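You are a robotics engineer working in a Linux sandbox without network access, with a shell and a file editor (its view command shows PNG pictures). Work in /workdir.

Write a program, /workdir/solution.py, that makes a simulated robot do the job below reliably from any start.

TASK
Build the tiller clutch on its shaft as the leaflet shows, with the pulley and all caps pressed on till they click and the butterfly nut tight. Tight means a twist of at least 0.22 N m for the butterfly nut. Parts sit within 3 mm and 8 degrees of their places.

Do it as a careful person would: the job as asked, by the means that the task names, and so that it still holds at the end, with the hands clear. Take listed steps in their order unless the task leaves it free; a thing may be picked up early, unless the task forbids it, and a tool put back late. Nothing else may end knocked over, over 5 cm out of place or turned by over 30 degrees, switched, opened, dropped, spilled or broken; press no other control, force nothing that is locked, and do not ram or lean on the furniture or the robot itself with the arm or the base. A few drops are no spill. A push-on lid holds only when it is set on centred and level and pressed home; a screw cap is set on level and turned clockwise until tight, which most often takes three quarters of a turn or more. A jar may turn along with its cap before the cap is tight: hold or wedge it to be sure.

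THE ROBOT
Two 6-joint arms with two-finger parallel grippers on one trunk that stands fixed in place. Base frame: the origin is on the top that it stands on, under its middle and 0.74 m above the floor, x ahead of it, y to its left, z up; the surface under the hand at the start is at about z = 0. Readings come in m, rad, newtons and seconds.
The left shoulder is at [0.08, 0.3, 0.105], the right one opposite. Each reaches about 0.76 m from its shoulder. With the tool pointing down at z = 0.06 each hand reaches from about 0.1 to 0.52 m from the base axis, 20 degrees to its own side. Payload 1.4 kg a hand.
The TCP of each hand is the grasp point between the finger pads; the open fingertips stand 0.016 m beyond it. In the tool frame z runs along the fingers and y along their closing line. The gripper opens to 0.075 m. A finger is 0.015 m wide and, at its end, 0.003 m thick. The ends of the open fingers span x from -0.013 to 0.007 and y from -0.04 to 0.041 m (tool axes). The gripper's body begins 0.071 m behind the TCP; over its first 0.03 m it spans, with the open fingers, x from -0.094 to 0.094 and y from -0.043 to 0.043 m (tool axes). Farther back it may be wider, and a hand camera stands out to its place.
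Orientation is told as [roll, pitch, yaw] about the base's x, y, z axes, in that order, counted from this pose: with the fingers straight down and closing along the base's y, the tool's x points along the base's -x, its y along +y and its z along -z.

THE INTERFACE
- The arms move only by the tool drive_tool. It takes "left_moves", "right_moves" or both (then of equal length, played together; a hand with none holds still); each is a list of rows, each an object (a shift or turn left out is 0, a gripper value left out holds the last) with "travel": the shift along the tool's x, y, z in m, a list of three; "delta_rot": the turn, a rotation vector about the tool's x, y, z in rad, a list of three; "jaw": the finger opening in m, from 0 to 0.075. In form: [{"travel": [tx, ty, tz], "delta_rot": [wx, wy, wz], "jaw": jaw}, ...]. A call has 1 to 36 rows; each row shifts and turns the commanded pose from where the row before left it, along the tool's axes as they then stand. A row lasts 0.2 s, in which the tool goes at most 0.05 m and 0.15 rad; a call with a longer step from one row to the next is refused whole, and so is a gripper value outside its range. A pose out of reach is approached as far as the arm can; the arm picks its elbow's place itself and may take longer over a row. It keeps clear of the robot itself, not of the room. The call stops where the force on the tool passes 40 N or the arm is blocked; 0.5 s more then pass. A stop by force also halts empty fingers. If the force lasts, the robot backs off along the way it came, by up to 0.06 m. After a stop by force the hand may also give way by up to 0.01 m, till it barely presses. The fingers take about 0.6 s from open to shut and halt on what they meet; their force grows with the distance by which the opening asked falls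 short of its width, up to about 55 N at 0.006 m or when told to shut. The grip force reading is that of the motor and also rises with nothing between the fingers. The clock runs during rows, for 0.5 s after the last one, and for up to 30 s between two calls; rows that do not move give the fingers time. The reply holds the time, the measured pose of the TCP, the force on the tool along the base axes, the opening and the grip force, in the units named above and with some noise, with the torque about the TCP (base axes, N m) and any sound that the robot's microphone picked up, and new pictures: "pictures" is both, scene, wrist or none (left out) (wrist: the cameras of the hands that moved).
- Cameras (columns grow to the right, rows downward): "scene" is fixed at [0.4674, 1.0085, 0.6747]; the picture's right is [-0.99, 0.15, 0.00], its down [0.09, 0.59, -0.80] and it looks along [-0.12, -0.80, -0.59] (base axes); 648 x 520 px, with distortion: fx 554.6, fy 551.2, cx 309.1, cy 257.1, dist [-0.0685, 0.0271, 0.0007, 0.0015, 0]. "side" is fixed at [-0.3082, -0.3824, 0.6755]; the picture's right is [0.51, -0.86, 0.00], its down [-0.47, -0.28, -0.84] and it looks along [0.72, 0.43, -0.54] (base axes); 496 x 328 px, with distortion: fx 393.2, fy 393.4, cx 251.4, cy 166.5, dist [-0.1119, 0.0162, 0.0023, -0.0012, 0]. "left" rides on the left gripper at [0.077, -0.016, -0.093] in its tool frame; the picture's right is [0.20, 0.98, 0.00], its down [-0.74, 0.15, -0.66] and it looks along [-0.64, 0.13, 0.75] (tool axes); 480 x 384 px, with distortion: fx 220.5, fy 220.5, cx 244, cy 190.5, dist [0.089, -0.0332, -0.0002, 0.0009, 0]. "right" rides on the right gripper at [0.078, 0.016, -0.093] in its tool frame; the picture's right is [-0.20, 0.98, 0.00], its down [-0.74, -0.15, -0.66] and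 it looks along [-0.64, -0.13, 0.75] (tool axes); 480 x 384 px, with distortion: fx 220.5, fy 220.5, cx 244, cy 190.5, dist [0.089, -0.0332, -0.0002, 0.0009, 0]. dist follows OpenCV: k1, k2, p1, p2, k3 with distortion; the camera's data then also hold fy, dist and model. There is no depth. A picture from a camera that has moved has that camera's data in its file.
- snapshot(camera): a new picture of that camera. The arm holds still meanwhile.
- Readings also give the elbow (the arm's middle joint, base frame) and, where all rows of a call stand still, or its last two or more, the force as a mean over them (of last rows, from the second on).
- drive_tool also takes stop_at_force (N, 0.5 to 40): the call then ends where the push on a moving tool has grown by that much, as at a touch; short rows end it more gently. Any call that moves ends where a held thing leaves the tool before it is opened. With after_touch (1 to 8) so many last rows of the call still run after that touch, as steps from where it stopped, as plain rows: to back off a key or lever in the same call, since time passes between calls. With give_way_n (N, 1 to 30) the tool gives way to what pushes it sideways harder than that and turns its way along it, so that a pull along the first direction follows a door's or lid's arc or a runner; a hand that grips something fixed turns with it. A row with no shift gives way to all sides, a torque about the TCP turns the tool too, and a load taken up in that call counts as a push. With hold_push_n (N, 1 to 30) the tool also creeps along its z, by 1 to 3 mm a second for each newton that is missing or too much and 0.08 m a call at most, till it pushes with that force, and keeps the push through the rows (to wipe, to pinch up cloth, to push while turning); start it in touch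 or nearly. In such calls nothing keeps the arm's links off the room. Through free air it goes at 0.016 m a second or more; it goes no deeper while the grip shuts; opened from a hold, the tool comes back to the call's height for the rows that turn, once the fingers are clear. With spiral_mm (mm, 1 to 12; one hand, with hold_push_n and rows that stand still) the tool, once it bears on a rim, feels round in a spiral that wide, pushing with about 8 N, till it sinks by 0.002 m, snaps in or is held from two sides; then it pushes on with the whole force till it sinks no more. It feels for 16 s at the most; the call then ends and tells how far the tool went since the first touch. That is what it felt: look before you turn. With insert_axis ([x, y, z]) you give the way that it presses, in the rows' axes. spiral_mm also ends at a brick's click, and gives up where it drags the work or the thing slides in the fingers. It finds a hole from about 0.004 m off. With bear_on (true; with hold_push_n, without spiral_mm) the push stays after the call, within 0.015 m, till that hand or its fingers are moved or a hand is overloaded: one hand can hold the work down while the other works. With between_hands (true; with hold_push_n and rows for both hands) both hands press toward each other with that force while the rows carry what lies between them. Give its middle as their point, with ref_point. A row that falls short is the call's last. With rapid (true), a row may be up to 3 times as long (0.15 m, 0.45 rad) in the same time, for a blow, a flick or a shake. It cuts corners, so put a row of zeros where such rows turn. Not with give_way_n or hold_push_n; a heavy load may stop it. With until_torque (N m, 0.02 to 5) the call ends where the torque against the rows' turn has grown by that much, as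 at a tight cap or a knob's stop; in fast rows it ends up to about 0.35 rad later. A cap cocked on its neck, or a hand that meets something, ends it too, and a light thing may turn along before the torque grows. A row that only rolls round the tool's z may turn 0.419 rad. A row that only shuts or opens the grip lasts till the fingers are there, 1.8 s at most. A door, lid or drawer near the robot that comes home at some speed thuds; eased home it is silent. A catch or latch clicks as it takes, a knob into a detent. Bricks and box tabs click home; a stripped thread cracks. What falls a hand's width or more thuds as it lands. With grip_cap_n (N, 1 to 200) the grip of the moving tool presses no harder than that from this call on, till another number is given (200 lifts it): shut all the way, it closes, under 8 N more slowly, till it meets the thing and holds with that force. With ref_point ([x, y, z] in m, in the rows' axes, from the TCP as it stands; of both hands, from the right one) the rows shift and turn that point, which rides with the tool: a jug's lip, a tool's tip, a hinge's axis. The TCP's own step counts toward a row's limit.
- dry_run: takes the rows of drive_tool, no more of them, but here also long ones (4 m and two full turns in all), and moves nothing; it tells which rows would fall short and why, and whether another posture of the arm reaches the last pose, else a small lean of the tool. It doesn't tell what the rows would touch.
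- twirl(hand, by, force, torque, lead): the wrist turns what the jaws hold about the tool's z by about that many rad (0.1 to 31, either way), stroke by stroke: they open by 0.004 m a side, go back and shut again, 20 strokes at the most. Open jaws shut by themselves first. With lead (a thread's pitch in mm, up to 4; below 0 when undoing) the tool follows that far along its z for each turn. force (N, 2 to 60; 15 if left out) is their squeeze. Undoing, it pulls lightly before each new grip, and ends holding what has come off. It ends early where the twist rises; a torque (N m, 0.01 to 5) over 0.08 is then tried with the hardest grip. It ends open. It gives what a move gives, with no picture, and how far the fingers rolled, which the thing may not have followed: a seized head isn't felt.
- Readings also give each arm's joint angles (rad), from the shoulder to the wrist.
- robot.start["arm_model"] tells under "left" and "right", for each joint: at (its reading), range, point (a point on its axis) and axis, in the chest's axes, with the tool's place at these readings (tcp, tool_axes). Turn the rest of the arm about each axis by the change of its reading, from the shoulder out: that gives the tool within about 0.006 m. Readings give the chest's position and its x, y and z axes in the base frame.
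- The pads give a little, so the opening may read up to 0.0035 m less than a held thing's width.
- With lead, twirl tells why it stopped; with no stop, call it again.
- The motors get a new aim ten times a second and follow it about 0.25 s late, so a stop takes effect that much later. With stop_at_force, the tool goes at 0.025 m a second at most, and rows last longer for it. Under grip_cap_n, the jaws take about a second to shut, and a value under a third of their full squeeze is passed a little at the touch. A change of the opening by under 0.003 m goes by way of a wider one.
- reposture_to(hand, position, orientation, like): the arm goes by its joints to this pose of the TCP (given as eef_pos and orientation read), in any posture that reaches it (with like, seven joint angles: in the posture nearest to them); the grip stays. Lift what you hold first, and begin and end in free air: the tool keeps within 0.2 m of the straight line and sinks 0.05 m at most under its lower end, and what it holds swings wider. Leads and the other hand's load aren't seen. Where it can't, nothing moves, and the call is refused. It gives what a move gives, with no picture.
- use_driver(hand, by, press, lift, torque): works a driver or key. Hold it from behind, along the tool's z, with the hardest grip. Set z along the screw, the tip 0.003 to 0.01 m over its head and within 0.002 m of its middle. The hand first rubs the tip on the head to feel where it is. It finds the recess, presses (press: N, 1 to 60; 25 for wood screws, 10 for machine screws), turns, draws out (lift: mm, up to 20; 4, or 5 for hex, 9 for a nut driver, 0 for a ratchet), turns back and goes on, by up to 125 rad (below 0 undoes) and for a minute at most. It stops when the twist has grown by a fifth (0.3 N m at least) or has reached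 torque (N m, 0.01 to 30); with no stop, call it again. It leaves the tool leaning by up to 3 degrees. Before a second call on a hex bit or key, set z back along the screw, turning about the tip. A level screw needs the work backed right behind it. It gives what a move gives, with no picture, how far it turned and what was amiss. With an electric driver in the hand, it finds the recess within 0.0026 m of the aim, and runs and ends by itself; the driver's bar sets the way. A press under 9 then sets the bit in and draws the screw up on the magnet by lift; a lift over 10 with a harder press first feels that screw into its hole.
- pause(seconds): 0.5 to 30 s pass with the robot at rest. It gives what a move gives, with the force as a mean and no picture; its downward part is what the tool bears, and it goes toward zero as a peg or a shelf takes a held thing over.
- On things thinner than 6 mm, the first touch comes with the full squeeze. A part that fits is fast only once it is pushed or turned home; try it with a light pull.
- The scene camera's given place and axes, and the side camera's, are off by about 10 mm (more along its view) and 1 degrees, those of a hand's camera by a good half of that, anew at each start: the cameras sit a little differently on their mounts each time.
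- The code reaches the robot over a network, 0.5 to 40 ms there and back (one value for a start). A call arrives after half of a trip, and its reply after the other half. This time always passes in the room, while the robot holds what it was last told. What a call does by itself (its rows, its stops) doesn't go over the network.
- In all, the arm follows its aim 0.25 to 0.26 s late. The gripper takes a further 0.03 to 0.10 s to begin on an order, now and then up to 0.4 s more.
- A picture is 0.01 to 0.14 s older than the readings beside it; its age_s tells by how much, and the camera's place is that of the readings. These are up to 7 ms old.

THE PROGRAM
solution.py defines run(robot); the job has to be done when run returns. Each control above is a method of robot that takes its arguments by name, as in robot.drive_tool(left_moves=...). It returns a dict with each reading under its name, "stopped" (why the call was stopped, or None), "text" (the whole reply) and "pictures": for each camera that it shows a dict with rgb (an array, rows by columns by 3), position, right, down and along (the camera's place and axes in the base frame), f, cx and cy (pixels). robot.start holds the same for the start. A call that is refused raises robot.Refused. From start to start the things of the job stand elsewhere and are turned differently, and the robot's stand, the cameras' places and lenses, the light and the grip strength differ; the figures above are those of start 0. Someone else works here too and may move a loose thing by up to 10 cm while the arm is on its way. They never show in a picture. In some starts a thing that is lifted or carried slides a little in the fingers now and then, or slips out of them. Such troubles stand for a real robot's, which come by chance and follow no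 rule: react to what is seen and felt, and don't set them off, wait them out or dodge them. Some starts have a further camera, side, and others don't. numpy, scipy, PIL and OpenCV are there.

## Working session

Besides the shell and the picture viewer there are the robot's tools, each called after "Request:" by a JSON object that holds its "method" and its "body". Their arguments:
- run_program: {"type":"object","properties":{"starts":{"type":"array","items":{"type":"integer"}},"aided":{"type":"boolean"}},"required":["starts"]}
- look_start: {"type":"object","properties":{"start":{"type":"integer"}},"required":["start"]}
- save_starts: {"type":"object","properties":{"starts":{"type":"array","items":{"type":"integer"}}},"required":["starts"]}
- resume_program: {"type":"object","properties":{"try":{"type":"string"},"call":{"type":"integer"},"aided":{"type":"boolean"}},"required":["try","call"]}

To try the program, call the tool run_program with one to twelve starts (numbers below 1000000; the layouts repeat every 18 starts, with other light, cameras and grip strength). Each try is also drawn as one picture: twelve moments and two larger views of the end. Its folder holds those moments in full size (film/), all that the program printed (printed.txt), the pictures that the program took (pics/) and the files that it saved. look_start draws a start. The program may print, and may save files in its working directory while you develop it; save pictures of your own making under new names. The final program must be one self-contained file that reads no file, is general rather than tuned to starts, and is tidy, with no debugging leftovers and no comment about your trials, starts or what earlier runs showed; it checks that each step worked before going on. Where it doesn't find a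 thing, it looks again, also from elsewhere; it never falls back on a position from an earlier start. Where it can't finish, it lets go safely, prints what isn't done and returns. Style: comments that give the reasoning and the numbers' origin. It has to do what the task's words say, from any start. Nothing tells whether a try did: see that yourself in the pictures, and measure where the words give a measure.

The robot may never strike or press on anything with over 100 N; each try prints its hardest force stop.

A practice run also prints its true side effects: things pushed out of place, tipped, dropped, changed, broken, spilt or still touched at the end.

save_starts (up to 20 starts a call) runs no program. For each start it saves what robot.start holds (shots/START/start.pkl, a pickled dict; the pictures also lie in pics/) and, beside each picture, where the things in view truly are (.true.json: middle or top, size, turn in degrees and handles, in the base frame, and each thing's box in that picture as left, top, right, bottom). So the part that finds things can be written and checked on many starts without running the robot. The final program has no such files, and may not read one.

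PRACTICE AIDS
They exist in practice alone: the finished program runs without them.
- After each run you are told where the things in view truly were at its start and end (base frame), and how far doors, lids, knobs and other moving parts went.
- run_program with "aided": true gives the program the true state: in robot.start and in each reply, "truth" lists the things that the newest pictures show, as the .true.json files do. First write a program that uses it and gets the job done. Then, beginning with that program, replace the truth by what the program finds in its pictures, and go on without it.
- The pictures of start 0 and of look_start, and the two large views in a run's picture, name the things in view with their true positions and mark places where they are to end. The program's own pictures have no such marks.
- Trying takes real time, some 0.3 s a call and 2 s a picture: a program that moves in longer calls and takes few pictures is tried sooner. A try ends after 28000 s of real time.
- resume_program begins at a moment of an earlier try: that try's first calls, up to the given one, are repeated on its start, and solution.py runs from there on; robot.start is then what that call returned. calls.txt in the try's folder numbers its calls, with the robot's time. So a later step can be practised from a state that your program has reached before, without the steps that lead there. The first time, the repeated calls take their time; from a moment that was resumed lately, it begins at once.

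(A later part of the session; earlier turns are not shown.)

```bash
cd /workdir && cat src/60_room.py src/70_bench.py
```

```text
# --------------------------------------------------------------------------------------------
# Keeping clear. The arms are sets of balls; all else is boxes with rounded upright edges.
# --------------------------------------------------------------------------------------------

Solid = namedtuple("Solid", "pose half rounding")

# On free moves the soft arm strays up to 12 mm from its path.
TRAVEL_GAP = 0.02


def box(pose, xs, ys, zs):
    """A box between these limits (mm) in the frame pose."""
    limits = np.array([xs, ys, zs]) * MM
    return Solid(pose @ shift(*limits.mean(1)), np.ptp(limits, axis=1) / 2, 0.0)


def cylinder(pose, x, y, radius, low, high):
    return box(pose, (x, x), (y, y), (low, high))._replace(rounding=radius * MM)


def distance_to(solid, points):
    beyond = abs(carry(inverse(solid.pose), points)) - solid.half
    sideways = length(np.maximum(beyond[:, :2], 0)) + np.minimum(beyond[:, :2].max(1), 0) - solid.rounding
    beyond = np.c_[sideways, beyond[:, Z]]
    return length(np.maximum(beyond, 0)) + np.minimum(beyond.max(1), 0)


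def mast_solids():
    """The mast that leans back between the arms."""
    return [
        cylinder(np.eye(4), 0, 0, 52, 0, 35),
        cylinder(np.eye(4), 0, 0, 42, 0, 90),
        cylinder(shift(z=0.07) @ turn(Y, -MAST_LEAN), 0, 0, 28, 0, 700),
    ]


MAST_LEAN = 17 * DEG


def slab(top):
    """The table, and all over it up to this height (mm)."""
    return box(np.eye(4), (-2000, 2000), (-2000, 2000), (-1000, top))


def foot_solids(arm):
    """An arm's foot and its plate, as large as the robot's own guard against itself takes them."""
    return [cylinder(FEET[arm.side], 0, 0, 70, -105, 22), box(FEET[arm.side], (-45, 45), (-112, 112), (-105, -45))]


def bench_solids(base):
    """The wall and its lamp. The base is bolted to the bench, so they are measured from it."""
    lamp = base @ shift(0.25, -0.33, 0.4) @ turn(Y, -62 * DEG)
    return [
        box(base, (440, 1500), (-2000, 2000), (0, 2000)),
        cylinder(lamp, 0, 0, 100, -30, 65),
        box(base, (260, 440), (-420, -240), (305, 470)),
    ]


def leaflet_solids(leaflet, spare):
    """The sheet and its foot, with so many mm to spare."""
    sides = (-210 - spare, 210 + spare)
    return [
        box(leaflet @ SHEET, sides, (-3, SHEET_HEIGHT + 3), (-8 - 0.7 * spare, 0.7 * spare)),
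        box(leaflet, sides, (-97, 97), (0, 8)),
    ]


def link_balls(arm, opening):
    """For each link, balls (x, y, z, radius) that cover it with some 5 mm to spare.

    The fingers get nothing to spare, since they have to go close to things.
    """
    upper = [(0, 0, z, 46) for z in (20, 70, 120, 170, 220)] + [(0, 0, 264, 54)]
    fore = [(-35, 0, 30, 50)] + [(-60, 0, z, 42) for z in (65, 100, 135, 170, 205)]
    wrist = [(0, 0, 0, 49), (0, 0, 37, 40), (-50, 0, 45, 38), (-68, 0, 74, 46)]
    hand = [(0, 0, z, 35) for z in (0, 28, 56)]
    side = np.sign(arm.mount[Y, 3])
    tool = [(x, y, -76, 18) for x in (-82, -58, -33, -8) for y in (-33, -11, 11, 33)]
    tool += [(x, side * (6 + x / 8), -114, 14) for x in (0, 22, 44, 66)] + [(89, side * 18, -107, 23)]
    sections = finger_corners(opening, np.array([14.4, 10, 5, 0, -7, -14, -22, -31, -42, -55]))[0] / MM
    for (front, inner, z), (_, outer, _), (back, _, _), _ in sections:
        radius = (outer - inner) / 2
        for x in np.linspace(front - radius, back + radius, 2 + int((front - back) / max(12, 3 * radius))):
            tool += [(x, sign * (inner + radius), z, radius) for sign in (1, -1)]
    return [np.array(balls) * MM for balls in (upper, fore, wrist, hand, tool)]


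# Where the balls of the tool and of its fingers begin, in the list of all.
TOOL_BALLS, FINGER_BALLS = 19, 40


def balls_at(arm, q, opening, load=()):
    """The centres (posture, ball, xyz) and radii of an arm's balls; load is points in the tool's frame."""
    balls = link_balls(arm, opening)
    balls[-1] = np.r_[balls[-1], np.c_[np.reshape(load, (-1, 3)), np.zeros(len(load))]]
    centres = [carry(frame, own[:, :3]) for frame, own in zip(arm.frames(np.reshape(q, (-1, 6))), balls)]
    return np.concatenate(centres, 1), np.concatenate(balls)[:, 3]


def gaps(arm, q, solids, opening, load=(), enough=0.04, alone=False):
    """How far each ball stays from the solids and, unless alone, the other arm, up to enough."""
    centres, radii = balls_at(arm, q, opening, load)
    points, sizes = centres.reshape(-1, 3), np.tile(radii, len(centres))
    gap = np.full(len(points), enough)
    other = next(one for one in arm.link.arms if one is not arm)
    for solid in solids + foot_solids(other):
        reach = abs(solid.pose[:3, :3]) @ (solid.half + [solid.rounding, solid.rounding, 0]) + enough
        near = np.arange(len(points))
        for axis in (Z, Y, X):
            near = near[abs(points[near, axis] - solid.pose[axis, 3]) < reach[axis] + sizes[near]]
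        gap[near] = np.minimum(gap[near], distance_to(solid, points[near]) - sizes[near])
    others, other_radii = balls_at(other, other.q, other.opening)
    near = np.flatnonzero(((points > others.min(1) - 0.15) & (points < others.max(1) + 0.15)).all(1))
    for size in () if alone else (0.025, 0.055):
        tree = cKDTree(others[0][(other_radii > 0.025) == (size > 0.025)])
        gap[near] = np.minimum(gap[near], tree.query(points[near], distance_upper_bound=0.15)[0] - size - sizes[near])
    gap = gap.reshape(centres.shape[:2])
    # The hand must also keep off its own upper arm and the foot under it.
    hand = centres[:, 16:]
    foot = np.min([distance_to(solid, hand.reshape(-1, 3)) for solid in foot_solids(arm)], 0).reshape(hand.shape[:2])
    axis = centres[:, 5:6] - centres[:, :1]
    share = np.clip(((hand - centres[:, :1]) * axis).sum(-1) / np.square(axis).sum(-1), 0, 1)
    upper = length(hand - centres[:, :1] - share[..., None] * axis) - radii[0]
    gap[:, 16:] = np.minimum(gap[:, 16:], np.minimum(foot, upper) - radii[16:])
    return gap


def route(arm, goal, solids, load=(), margin=TRAVEL_GAP):
    """Postures that lead clear of everything to the goal: the shortest way through a random net.

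    Where an end lies closer to something than the margin, the way has to lead away from it.
    """
    opening = max(arm.opening, arm.jaw)
    ends = np.array([arm.q, goal])
    end_gaps = gaps(arm, ends, solids, opening, load)

    def clear(q):
        need = end_gaps - 2 * MM + 0.03 * abs(q[:, None] - ends).max(-1, keepdims=True)
        able = leeway(q) > min(leeway(ends).min(), 0.05) - 0.01
        return able & (gaps(arm, q, solids, opening, load) >= np.minimum(margin, need.min(1))).all(1)

    if clear(densely(ends, 0.03)).all():
        return ends[1:]
    random = np.random.default_rng(0)
    for count, scatter in ((60, 0.25), (120, 0.6)):
        share = np.clip(random.uniform(-0.4, 1.4, (count, 1)), 0, 1)
        nodes = ends[0] + share * (ends[1] - ends[0])
        nodes[:, 1:5] += random.uniform(0, 1, (count, 1)) ** 2 * (TUCKED - nodes)[:, 1:5]
        nodes += random.normal(size=nodes.shape) * random.uniform(0, scatter, (count, 1))
        lifted = arm.solve(shift(z=np.array([[0.02], [0.05], [0.09]])) @ arm.frames(ends)[-1]).reshape(-1, 6)
        nodes = np.r_[lifted, nodes]
        nodes = nodes[leeway(nodes) > 0.08]
        nodes = np.r_[ends, nodes[clear(nodes) & (nodes[:, 2] < 2.9) & (nodes[:, 2] > 0.5)]]
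        cost, proven = length((nodes[:, None] - nodes) * JOINT_COSTS) + 0.05, set()
        while np.isfinite((found := dijkstra(cost, indices=1, return_predecessors=True))[0][0]):
            path = [0]
            while path[-1] != 1:
                path.append(found[1][path[-1]])
            for a, b in zip(path, path[1:]):
                if (a, b) not in proven and not clear(densely(nodes[[a, b]], 0.03)).all():
                    cost[a, b] = cost[b, a] = np.inf
                    break
                proven.add((a, b))
            else:
                return nodes[path[1:]]
    if margin > TRAVEL_GAP / 2:
        return route(arm, goal, solids, load, margin / 2)
    raise Setback(f"the {arm.side} arm finds no clear way")


# Drawn in and up: the hand passes over the leaflet, and stays within 0.25 m of the arm's foot.
TUCKED = np.array([0, -0.55, 1.55, 1.4, 0, 0])
JOINT_COSTS = np.array([1, 1, 0.8, 0.6, 0.5, 0.4])
# --------------------------------------------------------------------------------------------
# What is known of the bench, and the looking that keeps it up to date.
# --------------------------------------------------------------------------------------------

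# Wrong shapes get up to 0.75 of a part's usual score.
SURE = 0.8
# A place where something showed is this much likelier to hold a part than one not seen at all.
CLUE = 30


class Bench:
    def __init__(self, robot):
        self.link = Link(robot)
        self.arms = self.link.arms
        # The arms that have got to the base; the lamp or the leaflet may shut one in.
        self.workers = []
        self.random = np.random.default_rng(1)
        self.calibration, self.leaflet = None, []
        self.things = []
        self.rests = {kind: rests_of(kind) for kind in (SHOE, PIN_CAP, SLEEVE, DRUM, PULLEY, NUT, THREAD_CAP, BOARD)}
        self.sure = SURE
        # For each cell of the map: how likely a part is to be there, and how often it was looked at.
        self.chance, self.looks = np.ones(CELLS.shape[:2]), np.zeros(CELLS.shape[:2])

    @property
    def base(self):
        return self.calibration.base

    def solids(self, but=(), close=False):
        """All there is to keep clear of. Unless close, that takes in parts that weren't seen yet."""
        solids = mast_solids() + self.leaflet + ([] if close else [slab(35)])
        if self.calibration:
            solids += bench_solids(self.base) + [box(self.base, (-70, 70), (-75, 75), (0, 12))]
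            solids += [cylinder(self.base, *post) for post in (BASE_POSTS if close else [(0, 0, 43, 0, 65), (0, 0, 8, 0, SHAFT_TOP)])]
        return solids + [solid for thing in self.things if thing not in but for solid in thing.solids()]

    def loose(self, kind=None):
        return [thing for thing in self.things if not thing.fitted and kind in (None, thing.kind)]

    def on_table(self, points, margin=0.0):
        """Whether points lie over the bench, which is 0.85 m by 1.3 m with the base in its middle."""
        return (abs(carry(inverse(self.base), points)[..., :2]) < np.array([0.42, 0.65]) - margin).all(-1)

    def free_seats(self, step):
        """All poses in the room that the next part of a step may end in."""
        taken = [thing.middle for thing in self.things if thing.fitted and thing.kind == step.kind]
        seats = self.base @ step.seats
        seats = seats[[all(apart(seat, pose) > 0.01 for pose in taken) for seat in seats @ step.kind.middle]]
        return seats if step.kind == SHOE else (seats[:, None] @ turn(Z, ROUND)).reshape(-1, 4, 4)

    def travel(self, arm, goal, held=None, margin=TRAVEL_GAP):
        if leeway(goal) < 0 or gaps(arm, goal, [], arm.opening).min() < -3 * MM:
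            raise Setback(f"the {arm.side} arm can't get there")
        arm.follow(route(arm, goal, self.solids(but=[held]), held.load() if held else (), margin))

    def make_way_for(self, arm):
        try:
            self.park(next(other for other in self.arms if other is not arm))
        except Setback as setback:
            print(f"One arm stays where it is, as {setback}.")

    def park(self, arm, margin=TRAVEL_GAP, swing=0.6):
        """Tucks an arm away, turned from the other arm by about swing if there is room."""
        swings = np.arange(-0.2, 1.25, 0.1)
        options = TUCKED + np.outer(swings, [np.sign(FEET[arm.side][Y, 3]), 0, 0, 0, 0, 0])
        room = gaps(arm, options, self.solids(), WIDEST, enough=0.06)[:, 1:].min(1)
        goal = options[np.argmax(room - 0.01 * abs(swings - swing))]
        if abs(goal - arm.q).max() > 0.15:
            self.travel(arm, goal, margin=margin)

    def viewpoints(self, arm, point, nearest, farthest, margin, count=120):
        """Random postures whose camera has the point in the half of its picture without fingers."""
        draw = partial(self.random.uniform, size=4000)
        tools = hand_at(draw(-np.pi, np.pi), draw(-0.4, 0.7), draw(-0.6, 0.6))
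        distance = nearest + (farthest - nearest) * draw(0, 1) ** 2
        sight = unit(np.c_[draw(-0.3, 0.3), draw(-0.5, -0.35), np.ones(4000)]) * distance[:, None]
        tools[:, :3, 3] = point - carry(tools @ arm.eye, sight[:, None])[:, 0]
        rise = unit((tools @ arm.eye)[:, :3, 3] - point)[:, Z]
        q = arm.solve(tools)
        q = q[(leeway(q) > 0.1) & (q[:, 2] > 0.6) & (rise > 0.5)][: 3 * count]
        if len(q):
            q = q[gaps(arm, q, self.solids(), WIDEST, enough=margin)[:, 2:].min(1) >= margin][:count]
        return q

    def locate_base(self):
        """Finds the base to some centimetres. Gives the views that show it, each with its fit."""
        pictures = self.link.robot.start["pictures"]
        for swing in (0.6, -0.2, 1.2, 0.2):
            fixed = [View(picture) for name, picture in pictures.items() if name not in FEET]
            for views, aim in ((fixed, 1 * DEG), ([arm.look(pictures[arm.side]) for arm in self.arms], 4 * DEG)):
                found = [(view, fit) for view in views if (fit := find_base(view, aim)) and fit.score > 0.42]
                if found:
                    base = max((fit for _, fit in found), key=lambda fit: fit.score).pose
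                    self.calibration = Calibration(self.arms, base)
                    return [(view, fit) for view, fit in found if apart(fit.pose, base) < 0.1]
            for arm in self.arms:
                self.park(arm, 0.035, swing)
            pictures = {name: self.link.snapshot(name) for name in pictures}
        raise Setback("the clutch's base is nowhere to be seen")

    def get_bearings(self):
        """From rough places in the first pictures to exact ones, and to arms whose errors are known."""
        for arm in self.arms:
            arm.see_own_fingers(self.link.robot.start["pictures"][arm.side])
        overviews, close_views = [], []
        for view, fit in self.locate_base():
            doubt = spread(0.01, 0.6 * DEG, inverse(self.base) @ view.pose)
            view.pose = self.base @ inverse(view.fit(base_shape, self.base, doubt, first=fit.pose).pose) @ view.pose
            overviews.append(view)
        self.leaflet = leaflet_solids(find_leaflet(overviews, self.base)[0], 35)
        for view in overviews:
            self.notice(view)
        for arm in self.arms:
            self.park(arm, 0.035)
        for arm in sorted(self.arms, key=lambda arm: apart(FEET[arm.side], self.base)):
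            self.make_way_for(arm)
            views = self.calibrate(arm)
            close_views += views
            if len(views) >= 6:
                self.workers.append(arm)
                leaflet, score = find_leaflet(close_views, self.base)
                if score > 0.3:
                    self.leaflet = leaflet_solids(leaflet, 5)
                for view in views:
                    self.notice(view)
        if not self.workers:
            raise Setback("neither hand's camera gets a good sight of the base")

    def calibrate(self, arm, count=8):
        """Looks at the base from the postures about which the least is known. Gives the good views."""
        views, tries = [], 0
        while len(views) < count and tries < 4 + 2 * len(views):
            tries += 1
            sure = len(views) >= 2
            q = self.viewpoints(arm, self.base[:3, 3] + [0, 0, 0.035], 0.19, 0.45, 0.03 if sure else 0.05)
            if not len(q):
                continue
            try:
                self.travel(arm, q[self.calibration.news(arm, q).argmax()], margin=TRAVEL_GAP if sure else 0.035)
            except Setback as setback:
                print(setback)
                continue
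            picture = self.link.snapshot(arm.side)
            if not arm.fingers.score:
                arm.see_own_fingers(picture)
            view = arm.look(picture)
            fit = seek_base(view, self.base, 4 * self.calibration.doubt_in(view) + spread(3 * MM, 0.5 * DEG))
            if fit.score > 0.42 and fit.count > 250:
                self.calibration.add(view, fit)
                views.append(view)
        for view in views:
            view.pose = arm.camera(view.q, view.play)
        return views

    def notice(self, view):
        """Brings what is known of the loose parts up to date from a picture."""
        tint, eye = tints(view), view.pose[:3, 3]
        bare = bare_cells(view, tint)
        for thing in self.loose():
            if bare.flat[cells_from(thing.middle[:3, 3]).argmin()]:
                self.forget(thing)
        self.chance[bare] = np.minimum(self.chance[bare], 1) * 0.05
        screens = self.solids(but=self.loose(), close=True) + [solid for arm in self.arms for solid in foot_solids(arm)]
        explained = []
        for outline, hue in patches(view, tint):
            centre = outline.mean(0)
            ray = np.linspace(eye, view.on_level(centre, 0.01)[0], 100)
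            if (
                not self.on_table(ray)[-1]
                or min(distance_to(solid, ray).min() for solid in screens) < 0
                or any(cv2.pointPolygonTest(other, centre.tolist(), False) > 0 for other in explained)
            ):
                continue
            thing = recognise(view, outline, hue, self.rests) if length(ray[-1] - eye) < SIGHT else None
            if thing and thing.merit > self.sure:
                explained.append(outline)
                for found in [thing] + (washers_on(view, thing) if thing.kind is BOARD else []):
                    self.enter(found, length(ray[-1] - eye))
            elif all(distance_to(solid, ray).min() > 5 * MM for known in self.loose() for solid in known.solids()):
                self.chance[cells_from(ray[-1]) < 0.015] = CLUE

    def enter(self, found, distance):
        """Notes a part. Two can't be in one place, so there the nearer and clearer sight of it wins."""
        if found.merit < self.sure:
            return
        found.merit -= distance
        for thing in self.loose():
            room = max(0.018, 0.8 * min(thing.kind.holds[0].width, found.kind.holds[0].width))
            if (thing.kind is BOARD) == (found.kind is BOARD) and apart(thing.middle, found.middle) < room:
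                if found.merit > thing.merit:
                    thing.kind, thing.merit = found.kind, found.merit
                    thing.move_to(found.pose)
                return
        self.things.append(found)

    def forget(self, thing, way=()):
        """A part isn't where it was; most likely it is near there, or near the way that it was carried."""
        self.things.remove(thing)
        distance = np.min([cells_from(pose[:3, 3]) for pose in [thing.middle, *way]], 0)
        self.chance += 0.02 + 3 * np.exp(-((distance / 0.12) ** 2))
        self.chance[cells_from(thing.middle[:3, 3]) < 0.015] = CLUE
        self.looks[:] = 0

    def look_at(self, point):
        """A look from close by and from 60 degrees up, where shapes show best, by the nearer arm if it can."""
        for arm in sorted(self.workers, key=lambda arm: length(FEET[arm.side][:3, 3] - point)):
            self.make_way_for(arm)
            q = self.viewpoints(arm, point, 0.23, SIGHT, TRAVEL_GAP)
            if len(q):
                sight = arm.camera(q)[:, :3, 3] - point
                self.travel(arm, q[np.argmin(length(sight) + 0.4 * abs(unit(sight)[:, Z] - 0.86) + 0.03 * length(q - arm.q))])
                arm.set_jaw(WIDEST)
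                return self.notice(arm.look())

    def search(self, wanted, looks):
        """Looks where a part is likeliest to be, till there are as many loose ones as wanted."""
        points = CELLS.reshape(-1, 3) + [0, 0, 5 * MM]
        reach = np.min([cells_from(FEET[arm.side][:3, 3]) for arm in self.workers], 0)
        within = (self.on_table(CELLS, 0.03) & (reach < 0.8)) * np.exp(-((cells_from(self.base[:3, 3]) / 0.35) ** 2))
        for _ in range(looks):
            if all(len(self.loose(kind)) >= count for kind, count in wanted.items()):
                return
            taken = self.solids(close=True) + [solid for arm in self.arms for solid in foot_solids(arm)]
            free = np.min([distance_to(solid, points) for solid in taken], 0).reshape(within.shape)
            promise = self.chance * within * np.clip(free / 0.03, 0, 1) ** 2 * 0.1**self.looks
            point = points[cv2.GaussianBlur(promise, (0, 0), 5).argmax()]
            self.looks[cells_from(point) < 0.06] += 1
            print("search", point[:2].round(2), [k.name for k, c in wanted.items() if len(self.loose(k)) < c])  #D
            try:
                self.look_at(point)
            except Setback as setback:
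                print(setback)

    def find(self, kind):
        """Makes sure that a loose part of a kind is known, taking a poorer sight of it if need be."""
        for self.sure in (SURE, 0.85 * SURE):
            self.search({kind: 1}, 12)
            self.looks[:] = 0
        self.sure = SURE
        if not self.loose(kind):
            raise Setback(f"no {kind.name} is to be seen")

    def base_in(self, view):
        """The base as this picture shows it, which takes out what the arm's model errs by here."""
        posts = [post for thing in self.things for post in posts_in(self.base, thing.pose, thing.kind.posts)]
        fit = view.fit(partial(base_shape, posts=posts), self.base, 4 * self.calibration.doubt_in(view), (3, 2, 2))
        note("base", view, partial(base_shape, posts=posts), self.base, fit)  #D
        return fit.pose if fit.score > 0.4 else self.base
```

```bash
cd /workdir && cat src/80_planning.py src/85_handling.py src/86_far.py src/90_run.py
```

```text
# --------------------------------------------------------------------------------------------
# Choosing grips. The farther out, the more the hand has to be tipped to reach; a part keeps that
# tip in the fingers, so the grip has to suit both the place where it lies and its seat.
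# --------------------------------------------------------------------------------------------

# The hand comes down on a part from this high, and opens this much wider than the part.
APPROACH = 0.045
SPARE = 0.016
# A grip that makes the part be put down and taken anew counts as this much strain.
DETOUR = 6.0


def strain(arm, tools, solids, opening, rise):
    """How awkward tool poses and the way straight up from them are; infinite where impossible."""
    flat_tools = tools.reshape(-1, 4, 4)
    q = arm.solve(shift(z=rise * np.array([[0], [0.4], [1]])) @ flat_tools)
    room = np.minimum(leeway(q), np.nan_to_num(q[..., 2] - STRAIGHT_ELBOW) / 2).min(0)
    able = room > 0.025
    q = q[:, able]
    gap = gaps(arm, q, solids, opening, enough=0.015, alone=True)
    gap = gap.reshape(3, -1, gap.shape[1]).min(0)
    centres, radii = balls_at(arm, q[0], opening)
    body = np.minimum(gap, centres[..., Z] - radii)[:, :FINGER_BALLS].min(1) + 3 * MM
    fingers = gap[:, FINGER_BALLS:].min(1)
    closeness = 5 * MM / np.maximum(body, 1e-6) + 7 * MM / np.maximum(fingers, 1e-6)
    lean = np.pi - lean_of(flat_tools[able])
    cost = np.full(len(flat_tools), np.inf)
    cost[able] = np.where(closeness < 8, closeness, np.inf) + 0.08 / room[able] + 0.1 * abs(q[0, :, 5]) + 2 * lean**2
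    return cost.reshape(tools.shape[:-2])


def table_strain(bench, arm, thing, hold, tools):
    return strain(arm, tools, bench.solids([thing], close=True), hold.opening(SPARE), APPROACH)


def seat_strain(bench, arm, thing, step, grasps):
    """The strain at each free seat with each grasp."""
    # The fingertips are meant to end next to the part below, so the last 5 mm aren't looked at.
    tools = (shift(z=5 * MM) @ bench.free_seats(step))[:, None] @ grasps
    opening = step.kind.holds[0].opening(SPARE / 2)
    return strain(arm, tools, bench.solids([thing], close=True), opening, step.rise + HOVER - 5 * MM)


Plan = namedtuple("Plan", "strain thing arm hold grasp")


def reluctance(bench, arm, failures, shape):
    """With each failure of an arm it is liked less, and chance has more of a say in the choice."""
    return failures.count(arm) + 0.4 * len(failures) * bench.random.uniform(size=shape)


def choose_grasp(bench, step, failures=()):
    """The easiest way to take a part for a step; grasp is the tool's pose in the part's frame."""
    things, turns = bench.loose(step.kind), turn(Z, step.kind.alike)[:, None]
    plans = []
    for arm in bench.workers:
        seating = seat_strain(bench, arm, things[0], step, step.kind.holds[0].grasps).min(0)
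        for hold, onward in zip(step.kind.holds, (np.minimum(seating, DETOUR), DETOUR)):
            for thing in things:
                cost = table_strain(bench, arm, thing, hold, thing.pose @ turns @ hold.grasps) + onward
                cost += reluctance(bench, arm, failures, cost.shape)
                plans.append(Plan(cost.min(), thing, arm, hold, (turns @ hold.grasps).reshape(-1, 4, 4)[cost.argmin()]))
    return min(plans, key=lambda plan: plan.strain)


def choose_spot(bench, arm, thing, hold, step):
    """A pose on the table for a held part, from where it is easy to take it on to its seat."""
    spots = flat(*combinations(np.arange(0.14, 0.55, 0.04), np.arange(-0.6, 0.61, 0.04)))
    others = bench.solids([thing], close=True)
    room = np.min([distance_to(solid, spots[:, :3, 3] + [0, 0, 5 * MM]) for solid in others], 0)
    unseen = np.array([np.minimum(bench.chance[cells_from(spot[:3, 3]) < 0.06], 1).mean() for spot in spots])
    reach = np.sort([abs(apart(spots, FEET[worker.side]) - 0.36) for worker in bench.workers], 0)
    rank = reach[0] + 0.5 * reach[-1] - 4 * np.minimum(room, 0.11) + 0.5 * unseen + 9 * ~bench.on_table(spots[:, :3, 3], 0.1)
    spots = spots[np.argsort(rank)[:20], None] @ turn(Z, ROUND[::2]) @ shift(-thing.kind.middle[X, 3])
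    final, onward = thing.kind.holds[0], []
    for taker in bench.workers:
        seating = np.minimum(seat_strain(bench, taker, thing, step, final.grasps).min(0), 50)
        good = np.argsort(seating)[:3]
        onward.append((table_strain(bench, taker, thing, final, spots[:, :, None] @ final.grasps[good]) + seating[good]).min(-1))
    onward = np.minimum(np.min(onward, 0), 100)
    if len(thing.kind.alike) > 2:
        onward = onward.min(1, keepdims=True)
    cost = table_strain(bench, arm, thing, hold, spots @ inverse(thing.grip)) + onward
    return cost.min(), spots[np.unravel_index(cost.argmin(), cost.shape)]
# --------------------------------------------------------------------------------------------
# Handling the parts.
# --------------------------------------------------------------------------------------------

# Where to aim a part that catches on its pin, in turn. Play and chamfers forgive about 0.8 mm.
NUDGES = np.r_[np.zeros((2, 2)), circle(1.3)[::6], circle(2.6)[::3]] * MM
# Fingers that have closed to less than this hold nothing.
EMPTY = 1.5 * MM


class Errand:
    """One arm's work on one part."""

    def __init__(self, bench, step, plan):
        self.bench, self.step, self.kind = bench, step, step.kind
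        _, self.thing, self.arm, self.hold, self.grasp = plan

    def carry_out(self):
        """Takes the part and fits it, or puts it down for a better grip; each detour makes it less choosy."""
        self.take()
        costs = seat_strain(self.bench, self.arm, self.thing, self.step, inverse(self.thing.grip))
        if self.hold is self.kind.holds[0] and costs.min() < DETOUR * (1 + self.thing.detours):
            self.install(self.bench.free_seats(self.step)[costs.argmin()])
        else:
            self.put_down()

    def tool_for(self, pose, height=0.0):
        """The tool's pose that has the held part so high over a pose."""
        return shift(z=height) @ pose @ inverse(self.thing.grip)

    def miss(self, pose):
        """How far the held part's middle is from where it would be at a pose."""
        return ((self.arm.tool @ self.thing.grip - pose) @ self.kind.middle)[:3, 3]

    def confirm(self):
        """A last look before reaching down, as someone may have moved the part."""
        bench, thing = self.bench, self.thing
        view, before = self.arm.look(), thing.middle
        bench.notice(view)
        if thing not in bench.loose(self.kind):
            raise Setback(f"the {self.kind.name} is no longer there")
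        seen = refit(view, self.kind, thing.pose, 0.018)
        note("confirm", view, self.kind.shape, thing.pose, Fit(seen.pose, 0, 0, seen.merit, 0))  #D
        if seen.merit < 0.55:
            bench.forget(thing)
            raise Setback(f"the {self.kind.name} doesn't show where it was")
        thing.move_to(seen.pose)
        if apart(thing.middle, before) > 0.008 or length(between(before, thing.middle)[3:]) > 10 * DEG:
            raise Setback(f"the {self.kind.name} lies differently than it seemed")

    def hover_over(self, tool, opening):
        """Goes over a pose; the second, short move lets the arm stop swinging before a picture."""
        over = shift(z=APPROACH) @ tool
        self.bench.make_way_for(self.arm)
        self.arm.set_jaw(opening)
        self.bench.travel(self.arm, self.arm.solve(over))
        self.arm.slide(over, 0.2)

    def take(self):
        arm, thing = self.arm, self.thing
        self.hover_over(thing.pose @ self.grasp, self.hold.opening(SPARE))
        self.confirm()
        tool = thing.pose @ self.grasp
        if not np.isfinite(table_strain(self.bench, arm, thing, self.hold, tool)):
            raise Setback(f"the {self.kind.name} needs another grip than it seemed")
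        arm.settle(shift(z=0.02) @ tool)
        if arm.settle(tool) > 4 * MM:
            raise Setback(f"the {arm.side} hand doesn't get down to the {self.kind.name}")
        arm.set_jaw(0, grip_cap_n=200)
        note("closed", (between(tool, arm.tool)[:3] / MM).round(1), arm.opening)  #D
        if not self.holds():
            self.let_go(thing.pose, APPROACH)
            self.bench.forget(thing)
            raise Setback(f"the fingers didn't get the {self.kind.name}")
        # The fingers centre what they close on.
        thing.grip = shift(y=-between(arm.tool, tool)[Y]) @ inverse(arm.tool) @ thing.pose
        arm.burden = self.kind.weight
        arm.slide(shift(z=APPROACH) @ tool)
        self.check_grip(5, 2)

    def holds(self):
        """The pads give, so the opening reads up to 3.5 mm under the part's width."""
        return abs(self.arm.opening + 1.2 * MM - self.hold.width) < 2.8 * MM

    def fit_grip(self, view, ahead, down, tip=0.0):
        """Seeks the held part so far ahead or back and down (mm), and tipped so far between the pads.

        Gives the merit of the fit and the grip that it shows, but for any tip.
        """
        guess, tool = self.arm.tool @ self.thing.grip, inverse(self.thing.grip)
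        pads = shift(*(tool @ shift(z=0.01))[:3, 3]) @ turn(Z, yaw_of(tool))
        shaft = posts_in(guess, self.bench.base, SHAFT)

        def shape(eye):
            return unhidden(eye, (self.kind.shape if self.kind is NUT else self.kind.outline)(eye), shaft)

        x, z, angle = combinations(np.arange(-ahead, ahead + 1), np.arange(-down, min(down, 2) + 1), np.arange(-tip, tip + 0.01, 0.1))
        poses = guess @ pads @ shift(x * MM, 0, z * MM) @ turn(Y, angle) @ inverse(pads)
        doubt = spread(np.array([1 + ahead / 3, 0.35, 0.7 + down / 3]) * MM, [0.005, 0.005 + tip / 2, 0.015], pads)
        fit = view.fit(shape, guess, doubt, (3, 2, 2), poses[view.scan(shape, poses).argmax()])
        note("wide" if tip else "grip", view, shape, guess, fit)  #D
        x, y, z, _, _, yaw = between(guess @ pads, fit.pose @ pads)
        return fit.score / self.kind.par, self.thing.grip @ pads @ flat(x, y, yaw, z) @ inverse(pads)

    def check_grip(self, ahead=0, down=0):
        """Looks how the part sits in the fingers, and whether it has slid. Gives the picture."""
        thing = self.thing
        if not self.holds():
            raise Setback(f"the {self.kind.name} has slipped")
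        view = self.arm.look()
        merit, grip = self.fit_grip(view, ahead, down)
        wide_merit, wide_grip = self.fit_grip(view, 9, 18, 0.3)
        if wide_merit > max(merit + 0.2, 0.62) and length((wide_grip - thing.grip)[:3, 3]) > 3.5 * MM:
            thing.grip = wide_grip
            raise Setback(f"the {self.kind.name} has slid in the fingers")
        if merit > 0.6:
            thing.grip = grip
        thing.pose = self.arm.tool @ thing.grip
        return view

    def let_go(self, pose, rise):
        self.arm.burden = 0
        self.arm.bear()
        self.arm.set_jaw(self.hold.opening(SPARE / 2))
        self.thing.pose, self.thing.grip = pose, None
        self.arm.slide(shift(z=rise) @ self.arm.tool)

    def put_down(self):
        """Sets the part on a free spot of the table, to be taken anew."""
        cost, spot = choose_spot(self.bench, self.arm, self.thing, self.hold, self.step)
        if not np.isfinite(cost):
            raise Setback(f"there is no place to put the {self.kind.name} down")
        self.bench.travel(self.arm, self.arm.solve(self.tool_for(spot, APPROACH)), self.thing)
        self.arm.slide(self.tool_for(spot, 0.012))
        self.arm.slide(self.tool_for(spot, -2 * MM), 0.2, free=False)
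        self.thing.merit, self.thing.detours = 0, self.thing.detours + 1
        self.let_go(spot, APPROACH)

    def regain(self, seat):
        """A part that has slipped out over its seat may have dropped onto it, so the fingers feel for it there."""
        if not self.holds():
            self.arm.set_jaw(self.hold.opening(SPARE / 2))
            self.feed(shift(z=self.step.slack - 2.5 * MM) @ seat)
            self.arm.set_jaw(0)
        if not self.holds():
            self.arm.set_jaw(self.hold.opening(SPARE / 2))
            raise Setback(f"the {self.kind.name} has slipped out of the fingers")

    def feed(self, seat, aside=(0, 0)):
        """Lowers the part in short steps, so that it never presses hard, as far as it goes."""
        while True:
            goal = max(self.miss(seat)[Z] - 0.01, -2 * MM)
            self.arm.slide(shift(*aside) @ self.tool_for(seat, goal), 0.15, free=False)
            height = self.miss(seat)[Z]
            if not 0.5 * MM < height < goal + 4 * MM or goal <= -2 * MM or self.arm.opening < self.hold.width - 4 * MM:
                return height

    def press(self, clicks):
        """Presses harder and harder till the count of clicks is reached; they take about 12 N."""
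        for push in (10, 16, 22):
            if self.bench.link.clicks < clicks:
                self.arm.bear(push)
        self.arm.bear()
        return self.bench.link.clicks >= clicks

    def install(self, seat):
        """Brings the held part over its seat and down onto it, and lets go."""
        bench, arm, thing, step = self.bench, self.arm, self.thing, self.step
        clicks, over = bench.link.clicks + 1, step.rise + HOVER
        bench.travel(arm, arm.solve(self.tool_for(seat, over + 5 * MM)), thing)
        arm.slide(self.tool_for(seat, over), 0.2)
        if arm.opening > EMPTY:
            seat = bench.base_in(self.check_grip()) @ inverse(bench.base) @ seat
            arm.settle(self.tool_for(seat, step.rise + 4 * MM))
        trim = np.zeros(2)
        for nudge in NUDGES:
            self.regain(seat)
            height = self.feed(seat, nudge + trim)
            if not self.holds():
                continue
            note("fed", (self.miss(seat) / MM).round(1), arm.force)  #D
            trim = np.clip(trim + 0.7 * (nudge - self.miss(seat)[:2]), -3 * MM, 3 * MM)
            if height < step.slack and (not step.clicks or self.press(clicks)):
                break
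            arm.slide(self.tool_for(seat, min(height, step.rise) + 8 * MM), 0.3, free=False)
        else:
            raise Setback(f"the {self.kind.name} doesn't go on")
        note("seated", (self.miss(seat) / MM).round(1))  #D
        thing.fitted = True
        self.let_go(seat, over - self.miss(seat)[Z])

    def back_off(self):
        arm, thing = self.arm, self.thing
        arm.bear()
        clear = SHAFT_TOP * MM + HOVER if apart(arm.tool, self.bench.base) < 0.07 else APPROACH
        rise = clear - (arm.tool @ (FINGERTIPS if thing.grip is None else thing.grip))[Z, 3]
        if rise > 0:
            arm.slide(shift(z=rise) @ arm.tool, free=False)

    def recover(self):
        """After a setback: gets the hand clear, and the part back on the table or off the list."""
        arm, thing = self.arm, self.thing
        for remedy in (self.back_off, self.put_down, self.put_down, self.set_down_here):
            if thing.grip is not None and (arm.opening < EMPTY or arm.jaw):
                self.bench.forget(thing, line(thing.pose, arm.tool @ thing.grip))
                thing.grip = None
            if thing.grip is None:
                arm.burden = 0
            if thing.grip is not None or remedy == self.back_off:
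                try:
                    remedy()
                except Setback as setback:
                    print(setback)

    def set_down_here(self):
        """The last resort: lowers the part onto whatever is below it."""
        pose = self.arm.tool @ self.thing.grip
        self.feed(shift(z=-pose[Z, 3]) @ pose)
        self.bench.forget(self.thing, [pose])
        self.let_go(pose, APPROACH)
# --------------------------------------------------------------------------------------------
# Parts that lie too far out to be gripped. Laid low on its side, the hand reaches 8 cm farther,
# and the straight front edge of its lower finger sweeps such a part along an arc: inward if
# there is reach to spare for that, else over toward the other arm.
# --------------------------------------------------------------------------------------------

# Up to this far from an arm's foot any part can be gripped.
EASY_REACH = 0.6
# How far along its arc the finger is; it comes down a little short of the part.
SWEEP = np.linspace(-0.012, 0.14, 10)
# With this opening the upper finger passes over the part and the gripper's body clears the table.
SWEEP_OPENING = 0.04


def choose_sweep(bench, thing, failures):
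    """The best sweep, as a plan with the tool's poses along it in the frame of the part where it lies."""
    radius = max(np.hypot(x - thing.kind.middle[X, 3] / MM, y) + size for x, y, size, _, _ in thing.kind.posts) * MM
    side, inward, pitch, overlap, arc_radius = combinations(
        (-1, 1), np.array([-5, 0, 5, 12, 20, 30, 45]) * DEG, np.array([66, 71, 75]) * DEG, (8 * MM, 14 * MM), (0.75, 0.25)
    )
    # The tool in a frame that lies on the table under the part, with x along the hand.
    tools = hand_at(0, pitch) @ turn(Z, side * np.pi / 2)
    corners = carry(tools[:, None, None], finger_corners(SWEEP_OPENING))
    tip, lowest = corners[:, :, 0].min((1, 2)), corners[..., Z].min((1, 2, 3))
    tools = shift(overlap - tip[:, X], -side * (radius + FINGER_FRONT * MM), -lowest) @ tools
    # Pushed near the fingertip, a part may slip off it; pushed high up, it may topple.
    risk = 0.03 / overlap + 3 * (tip[:, Z] - lowest + overlap * np.cos(pitch)) / radius
    solids, plans = bench.solids([thing], close=True), []
    for arm in bench.workers:
        out = (thing.middle - FEET[arm.side])[:, 3]
        centre = flat(*thing.middle[:2, 3], np.arctan2(out[Y], out[X]) + side * inward) @ shift(-arc_radius)
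        places = centre @ turn(Z, np.outer(SWEEP, side / arc_radius)) @ shift(arc_radius)
        room = np.min([distance_to(solid, places[2:, :, :3, 3].reshape(-1, 3) + [0, 0, 4 * MM]) for solid in solids], 0)
        left = np.min([apart(places[-1], FEET[worker.side]) for worker in bench.workers], 0) - EASY_REACH
        cost = strain(arm, places[::3] @ tools, solids, SWEEP_OPENING, APPROACH).max(0) + risk + 100 * np.maximum(left, 0)
        cost += reluctance(bench, arm, failures, cost.shape) + 20 * (room.reshape(-1, len(cost)) < radius).sum(0)
        plans.append(Plan(cost.min(), thing, arm, None, inverse(thing.pose) @ (places @ tools)[:, cost.argmin()]))
    return min(plans, key=lambda plan: plan.strain)


class Sweep(Errand):
    def carry_out(self):
        arm, thing = self.arm, self.thing
        tools = thing.pose @ self.grasp
        self.hover_over(tools[0], SWEEP_OPENING)
        # At full stretch the arm's model errs by some 4 mm in height.
        view = arm.look()
        seen = refit(view, self.kind, thing.pose, 0.03, 4 * MM)
        note("confirm", view, self.kind.shape, thing.pose, Fit(seen.pose, 0, 0, seen.merit, 0))  #D
        if seen.merit < 0.55:
            self.bench.forget(thing)
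            raise Setback(f"the {self.kind.name} doesn't show where it was")
        moved = (seen.middle - thing.middle)[:3, 3]
        thing.pose, thing.merit, tools = seen.pose, 0, shift(*moved) @ tools
        if length(moved) > 0.012 or leeway(arm.solve(tools)).min() < 0:
            raise Setback(f"the {self.kind.name} lies differently than it seemed")
        arm.settle(shift(z=0.022) @ tools[0])
        # The finger rests lightly on the table all the way, which keeps it at the right height.
        arm.slide(tools[0], 0.1, free=False)
        arm.bear(3)
        note("down", (between(tools[0], arm.tool)[:3] / MM).round(1), arm.force)  #D
        arm.burden = -1
        arm.follow(arm.solve(tools[1:]), 0.2, free=False)
        note("swept", (between(tools[-1], arm.tool)[:3] / MM).round(1), arm.force)  #D
        arm.burden = 0
        arm.bear()
        moved = arm.tool @ inverse(tools[1]) @ thing.pose
        thing.pose = shift(*(moved - thing.pose)[:2, 3]) @ thing.pose
        arm.slide(shift(z=APPROACH) @ tools[-3], 0.3)
# --------------------------------------------------------------------------------------------
# The job.
# --------------------------------------------------------------------------------------------

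ATTEMPTS = 12


def attempt(errand, failures):
    """Whether an errand went through without a setback."""
    try:
        errand.carry_out()
        return True
    except Setback as setback:
        print(f"Trying again, as {setback}.")
        failures.append(errand.arm)
        errand.recover()
        return False


def fit_part(bench, step):
    """Gets one part of a step onto its seat, with a fresh start after each setback or detour."""
    failures = []
    for _ in range(ATTEMPTS):
        bench.find(step.kind)
        work, plan = Errand, choose_grasp(bench, step, failures)
        if not np.isfinite(plan.strain):
            work, plan = Sweep, choose_sweep(bench, plan.thing, failures)
        note("plan", step.kind.name, plan.arm.side, round(plan.strain, 1), np.round(np.pi - lean_of(plan.grasp), 1).max(), plan.thing.pose[:2, 3].round(3))  #D
        if not np.isfinite(plan.strain):
            raise Setback(f"the {step.kind.name} lies where no hand gets at it")
        attempt(work(bench, step, plan), failures)
        if plan.thing.fitted:
            return plan.thing
    raise Setback(f"the {step.kind.name} didn't go on in {ATTEMPTS} attempts")


def tighten(bench, nut, step):
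    failures = []
    while not attempt(Tightening(bench, step, choose_stroke(bench, nut, failures)), failures):
        if len(failures) == 4:
            raise Setback("the butterfly nut can't be got tight on its seat")


def run(robot):
    bench, undone = Bench(robot), list(STEPS)
    try:
        bench.get_bearings()
        bench.search({step.kind: len(step.seats) for step in STEPS}, 20)
        for step in STEPS:
            parts = [fit_part(bench, step) for _ in step.seats]
            if step.kind is NUT:
                tighten(bench, parts[0], step)
            undone.remove(step)
        popped = sum(step.clicks * len(step.seats) for step in STEPS) - bench.link.clicks
        print(f"Not done: {popped} of the pressed parts popped off again." if popped > 0 else "The clutch is built.")
    except Setback as setback:
        print(f"Stopping, as {setback}. Not done: {', '.join(step.kind.name for step in undone)}.")
    for arm in bench.arms:
        bench.make_way_for(arm)
```

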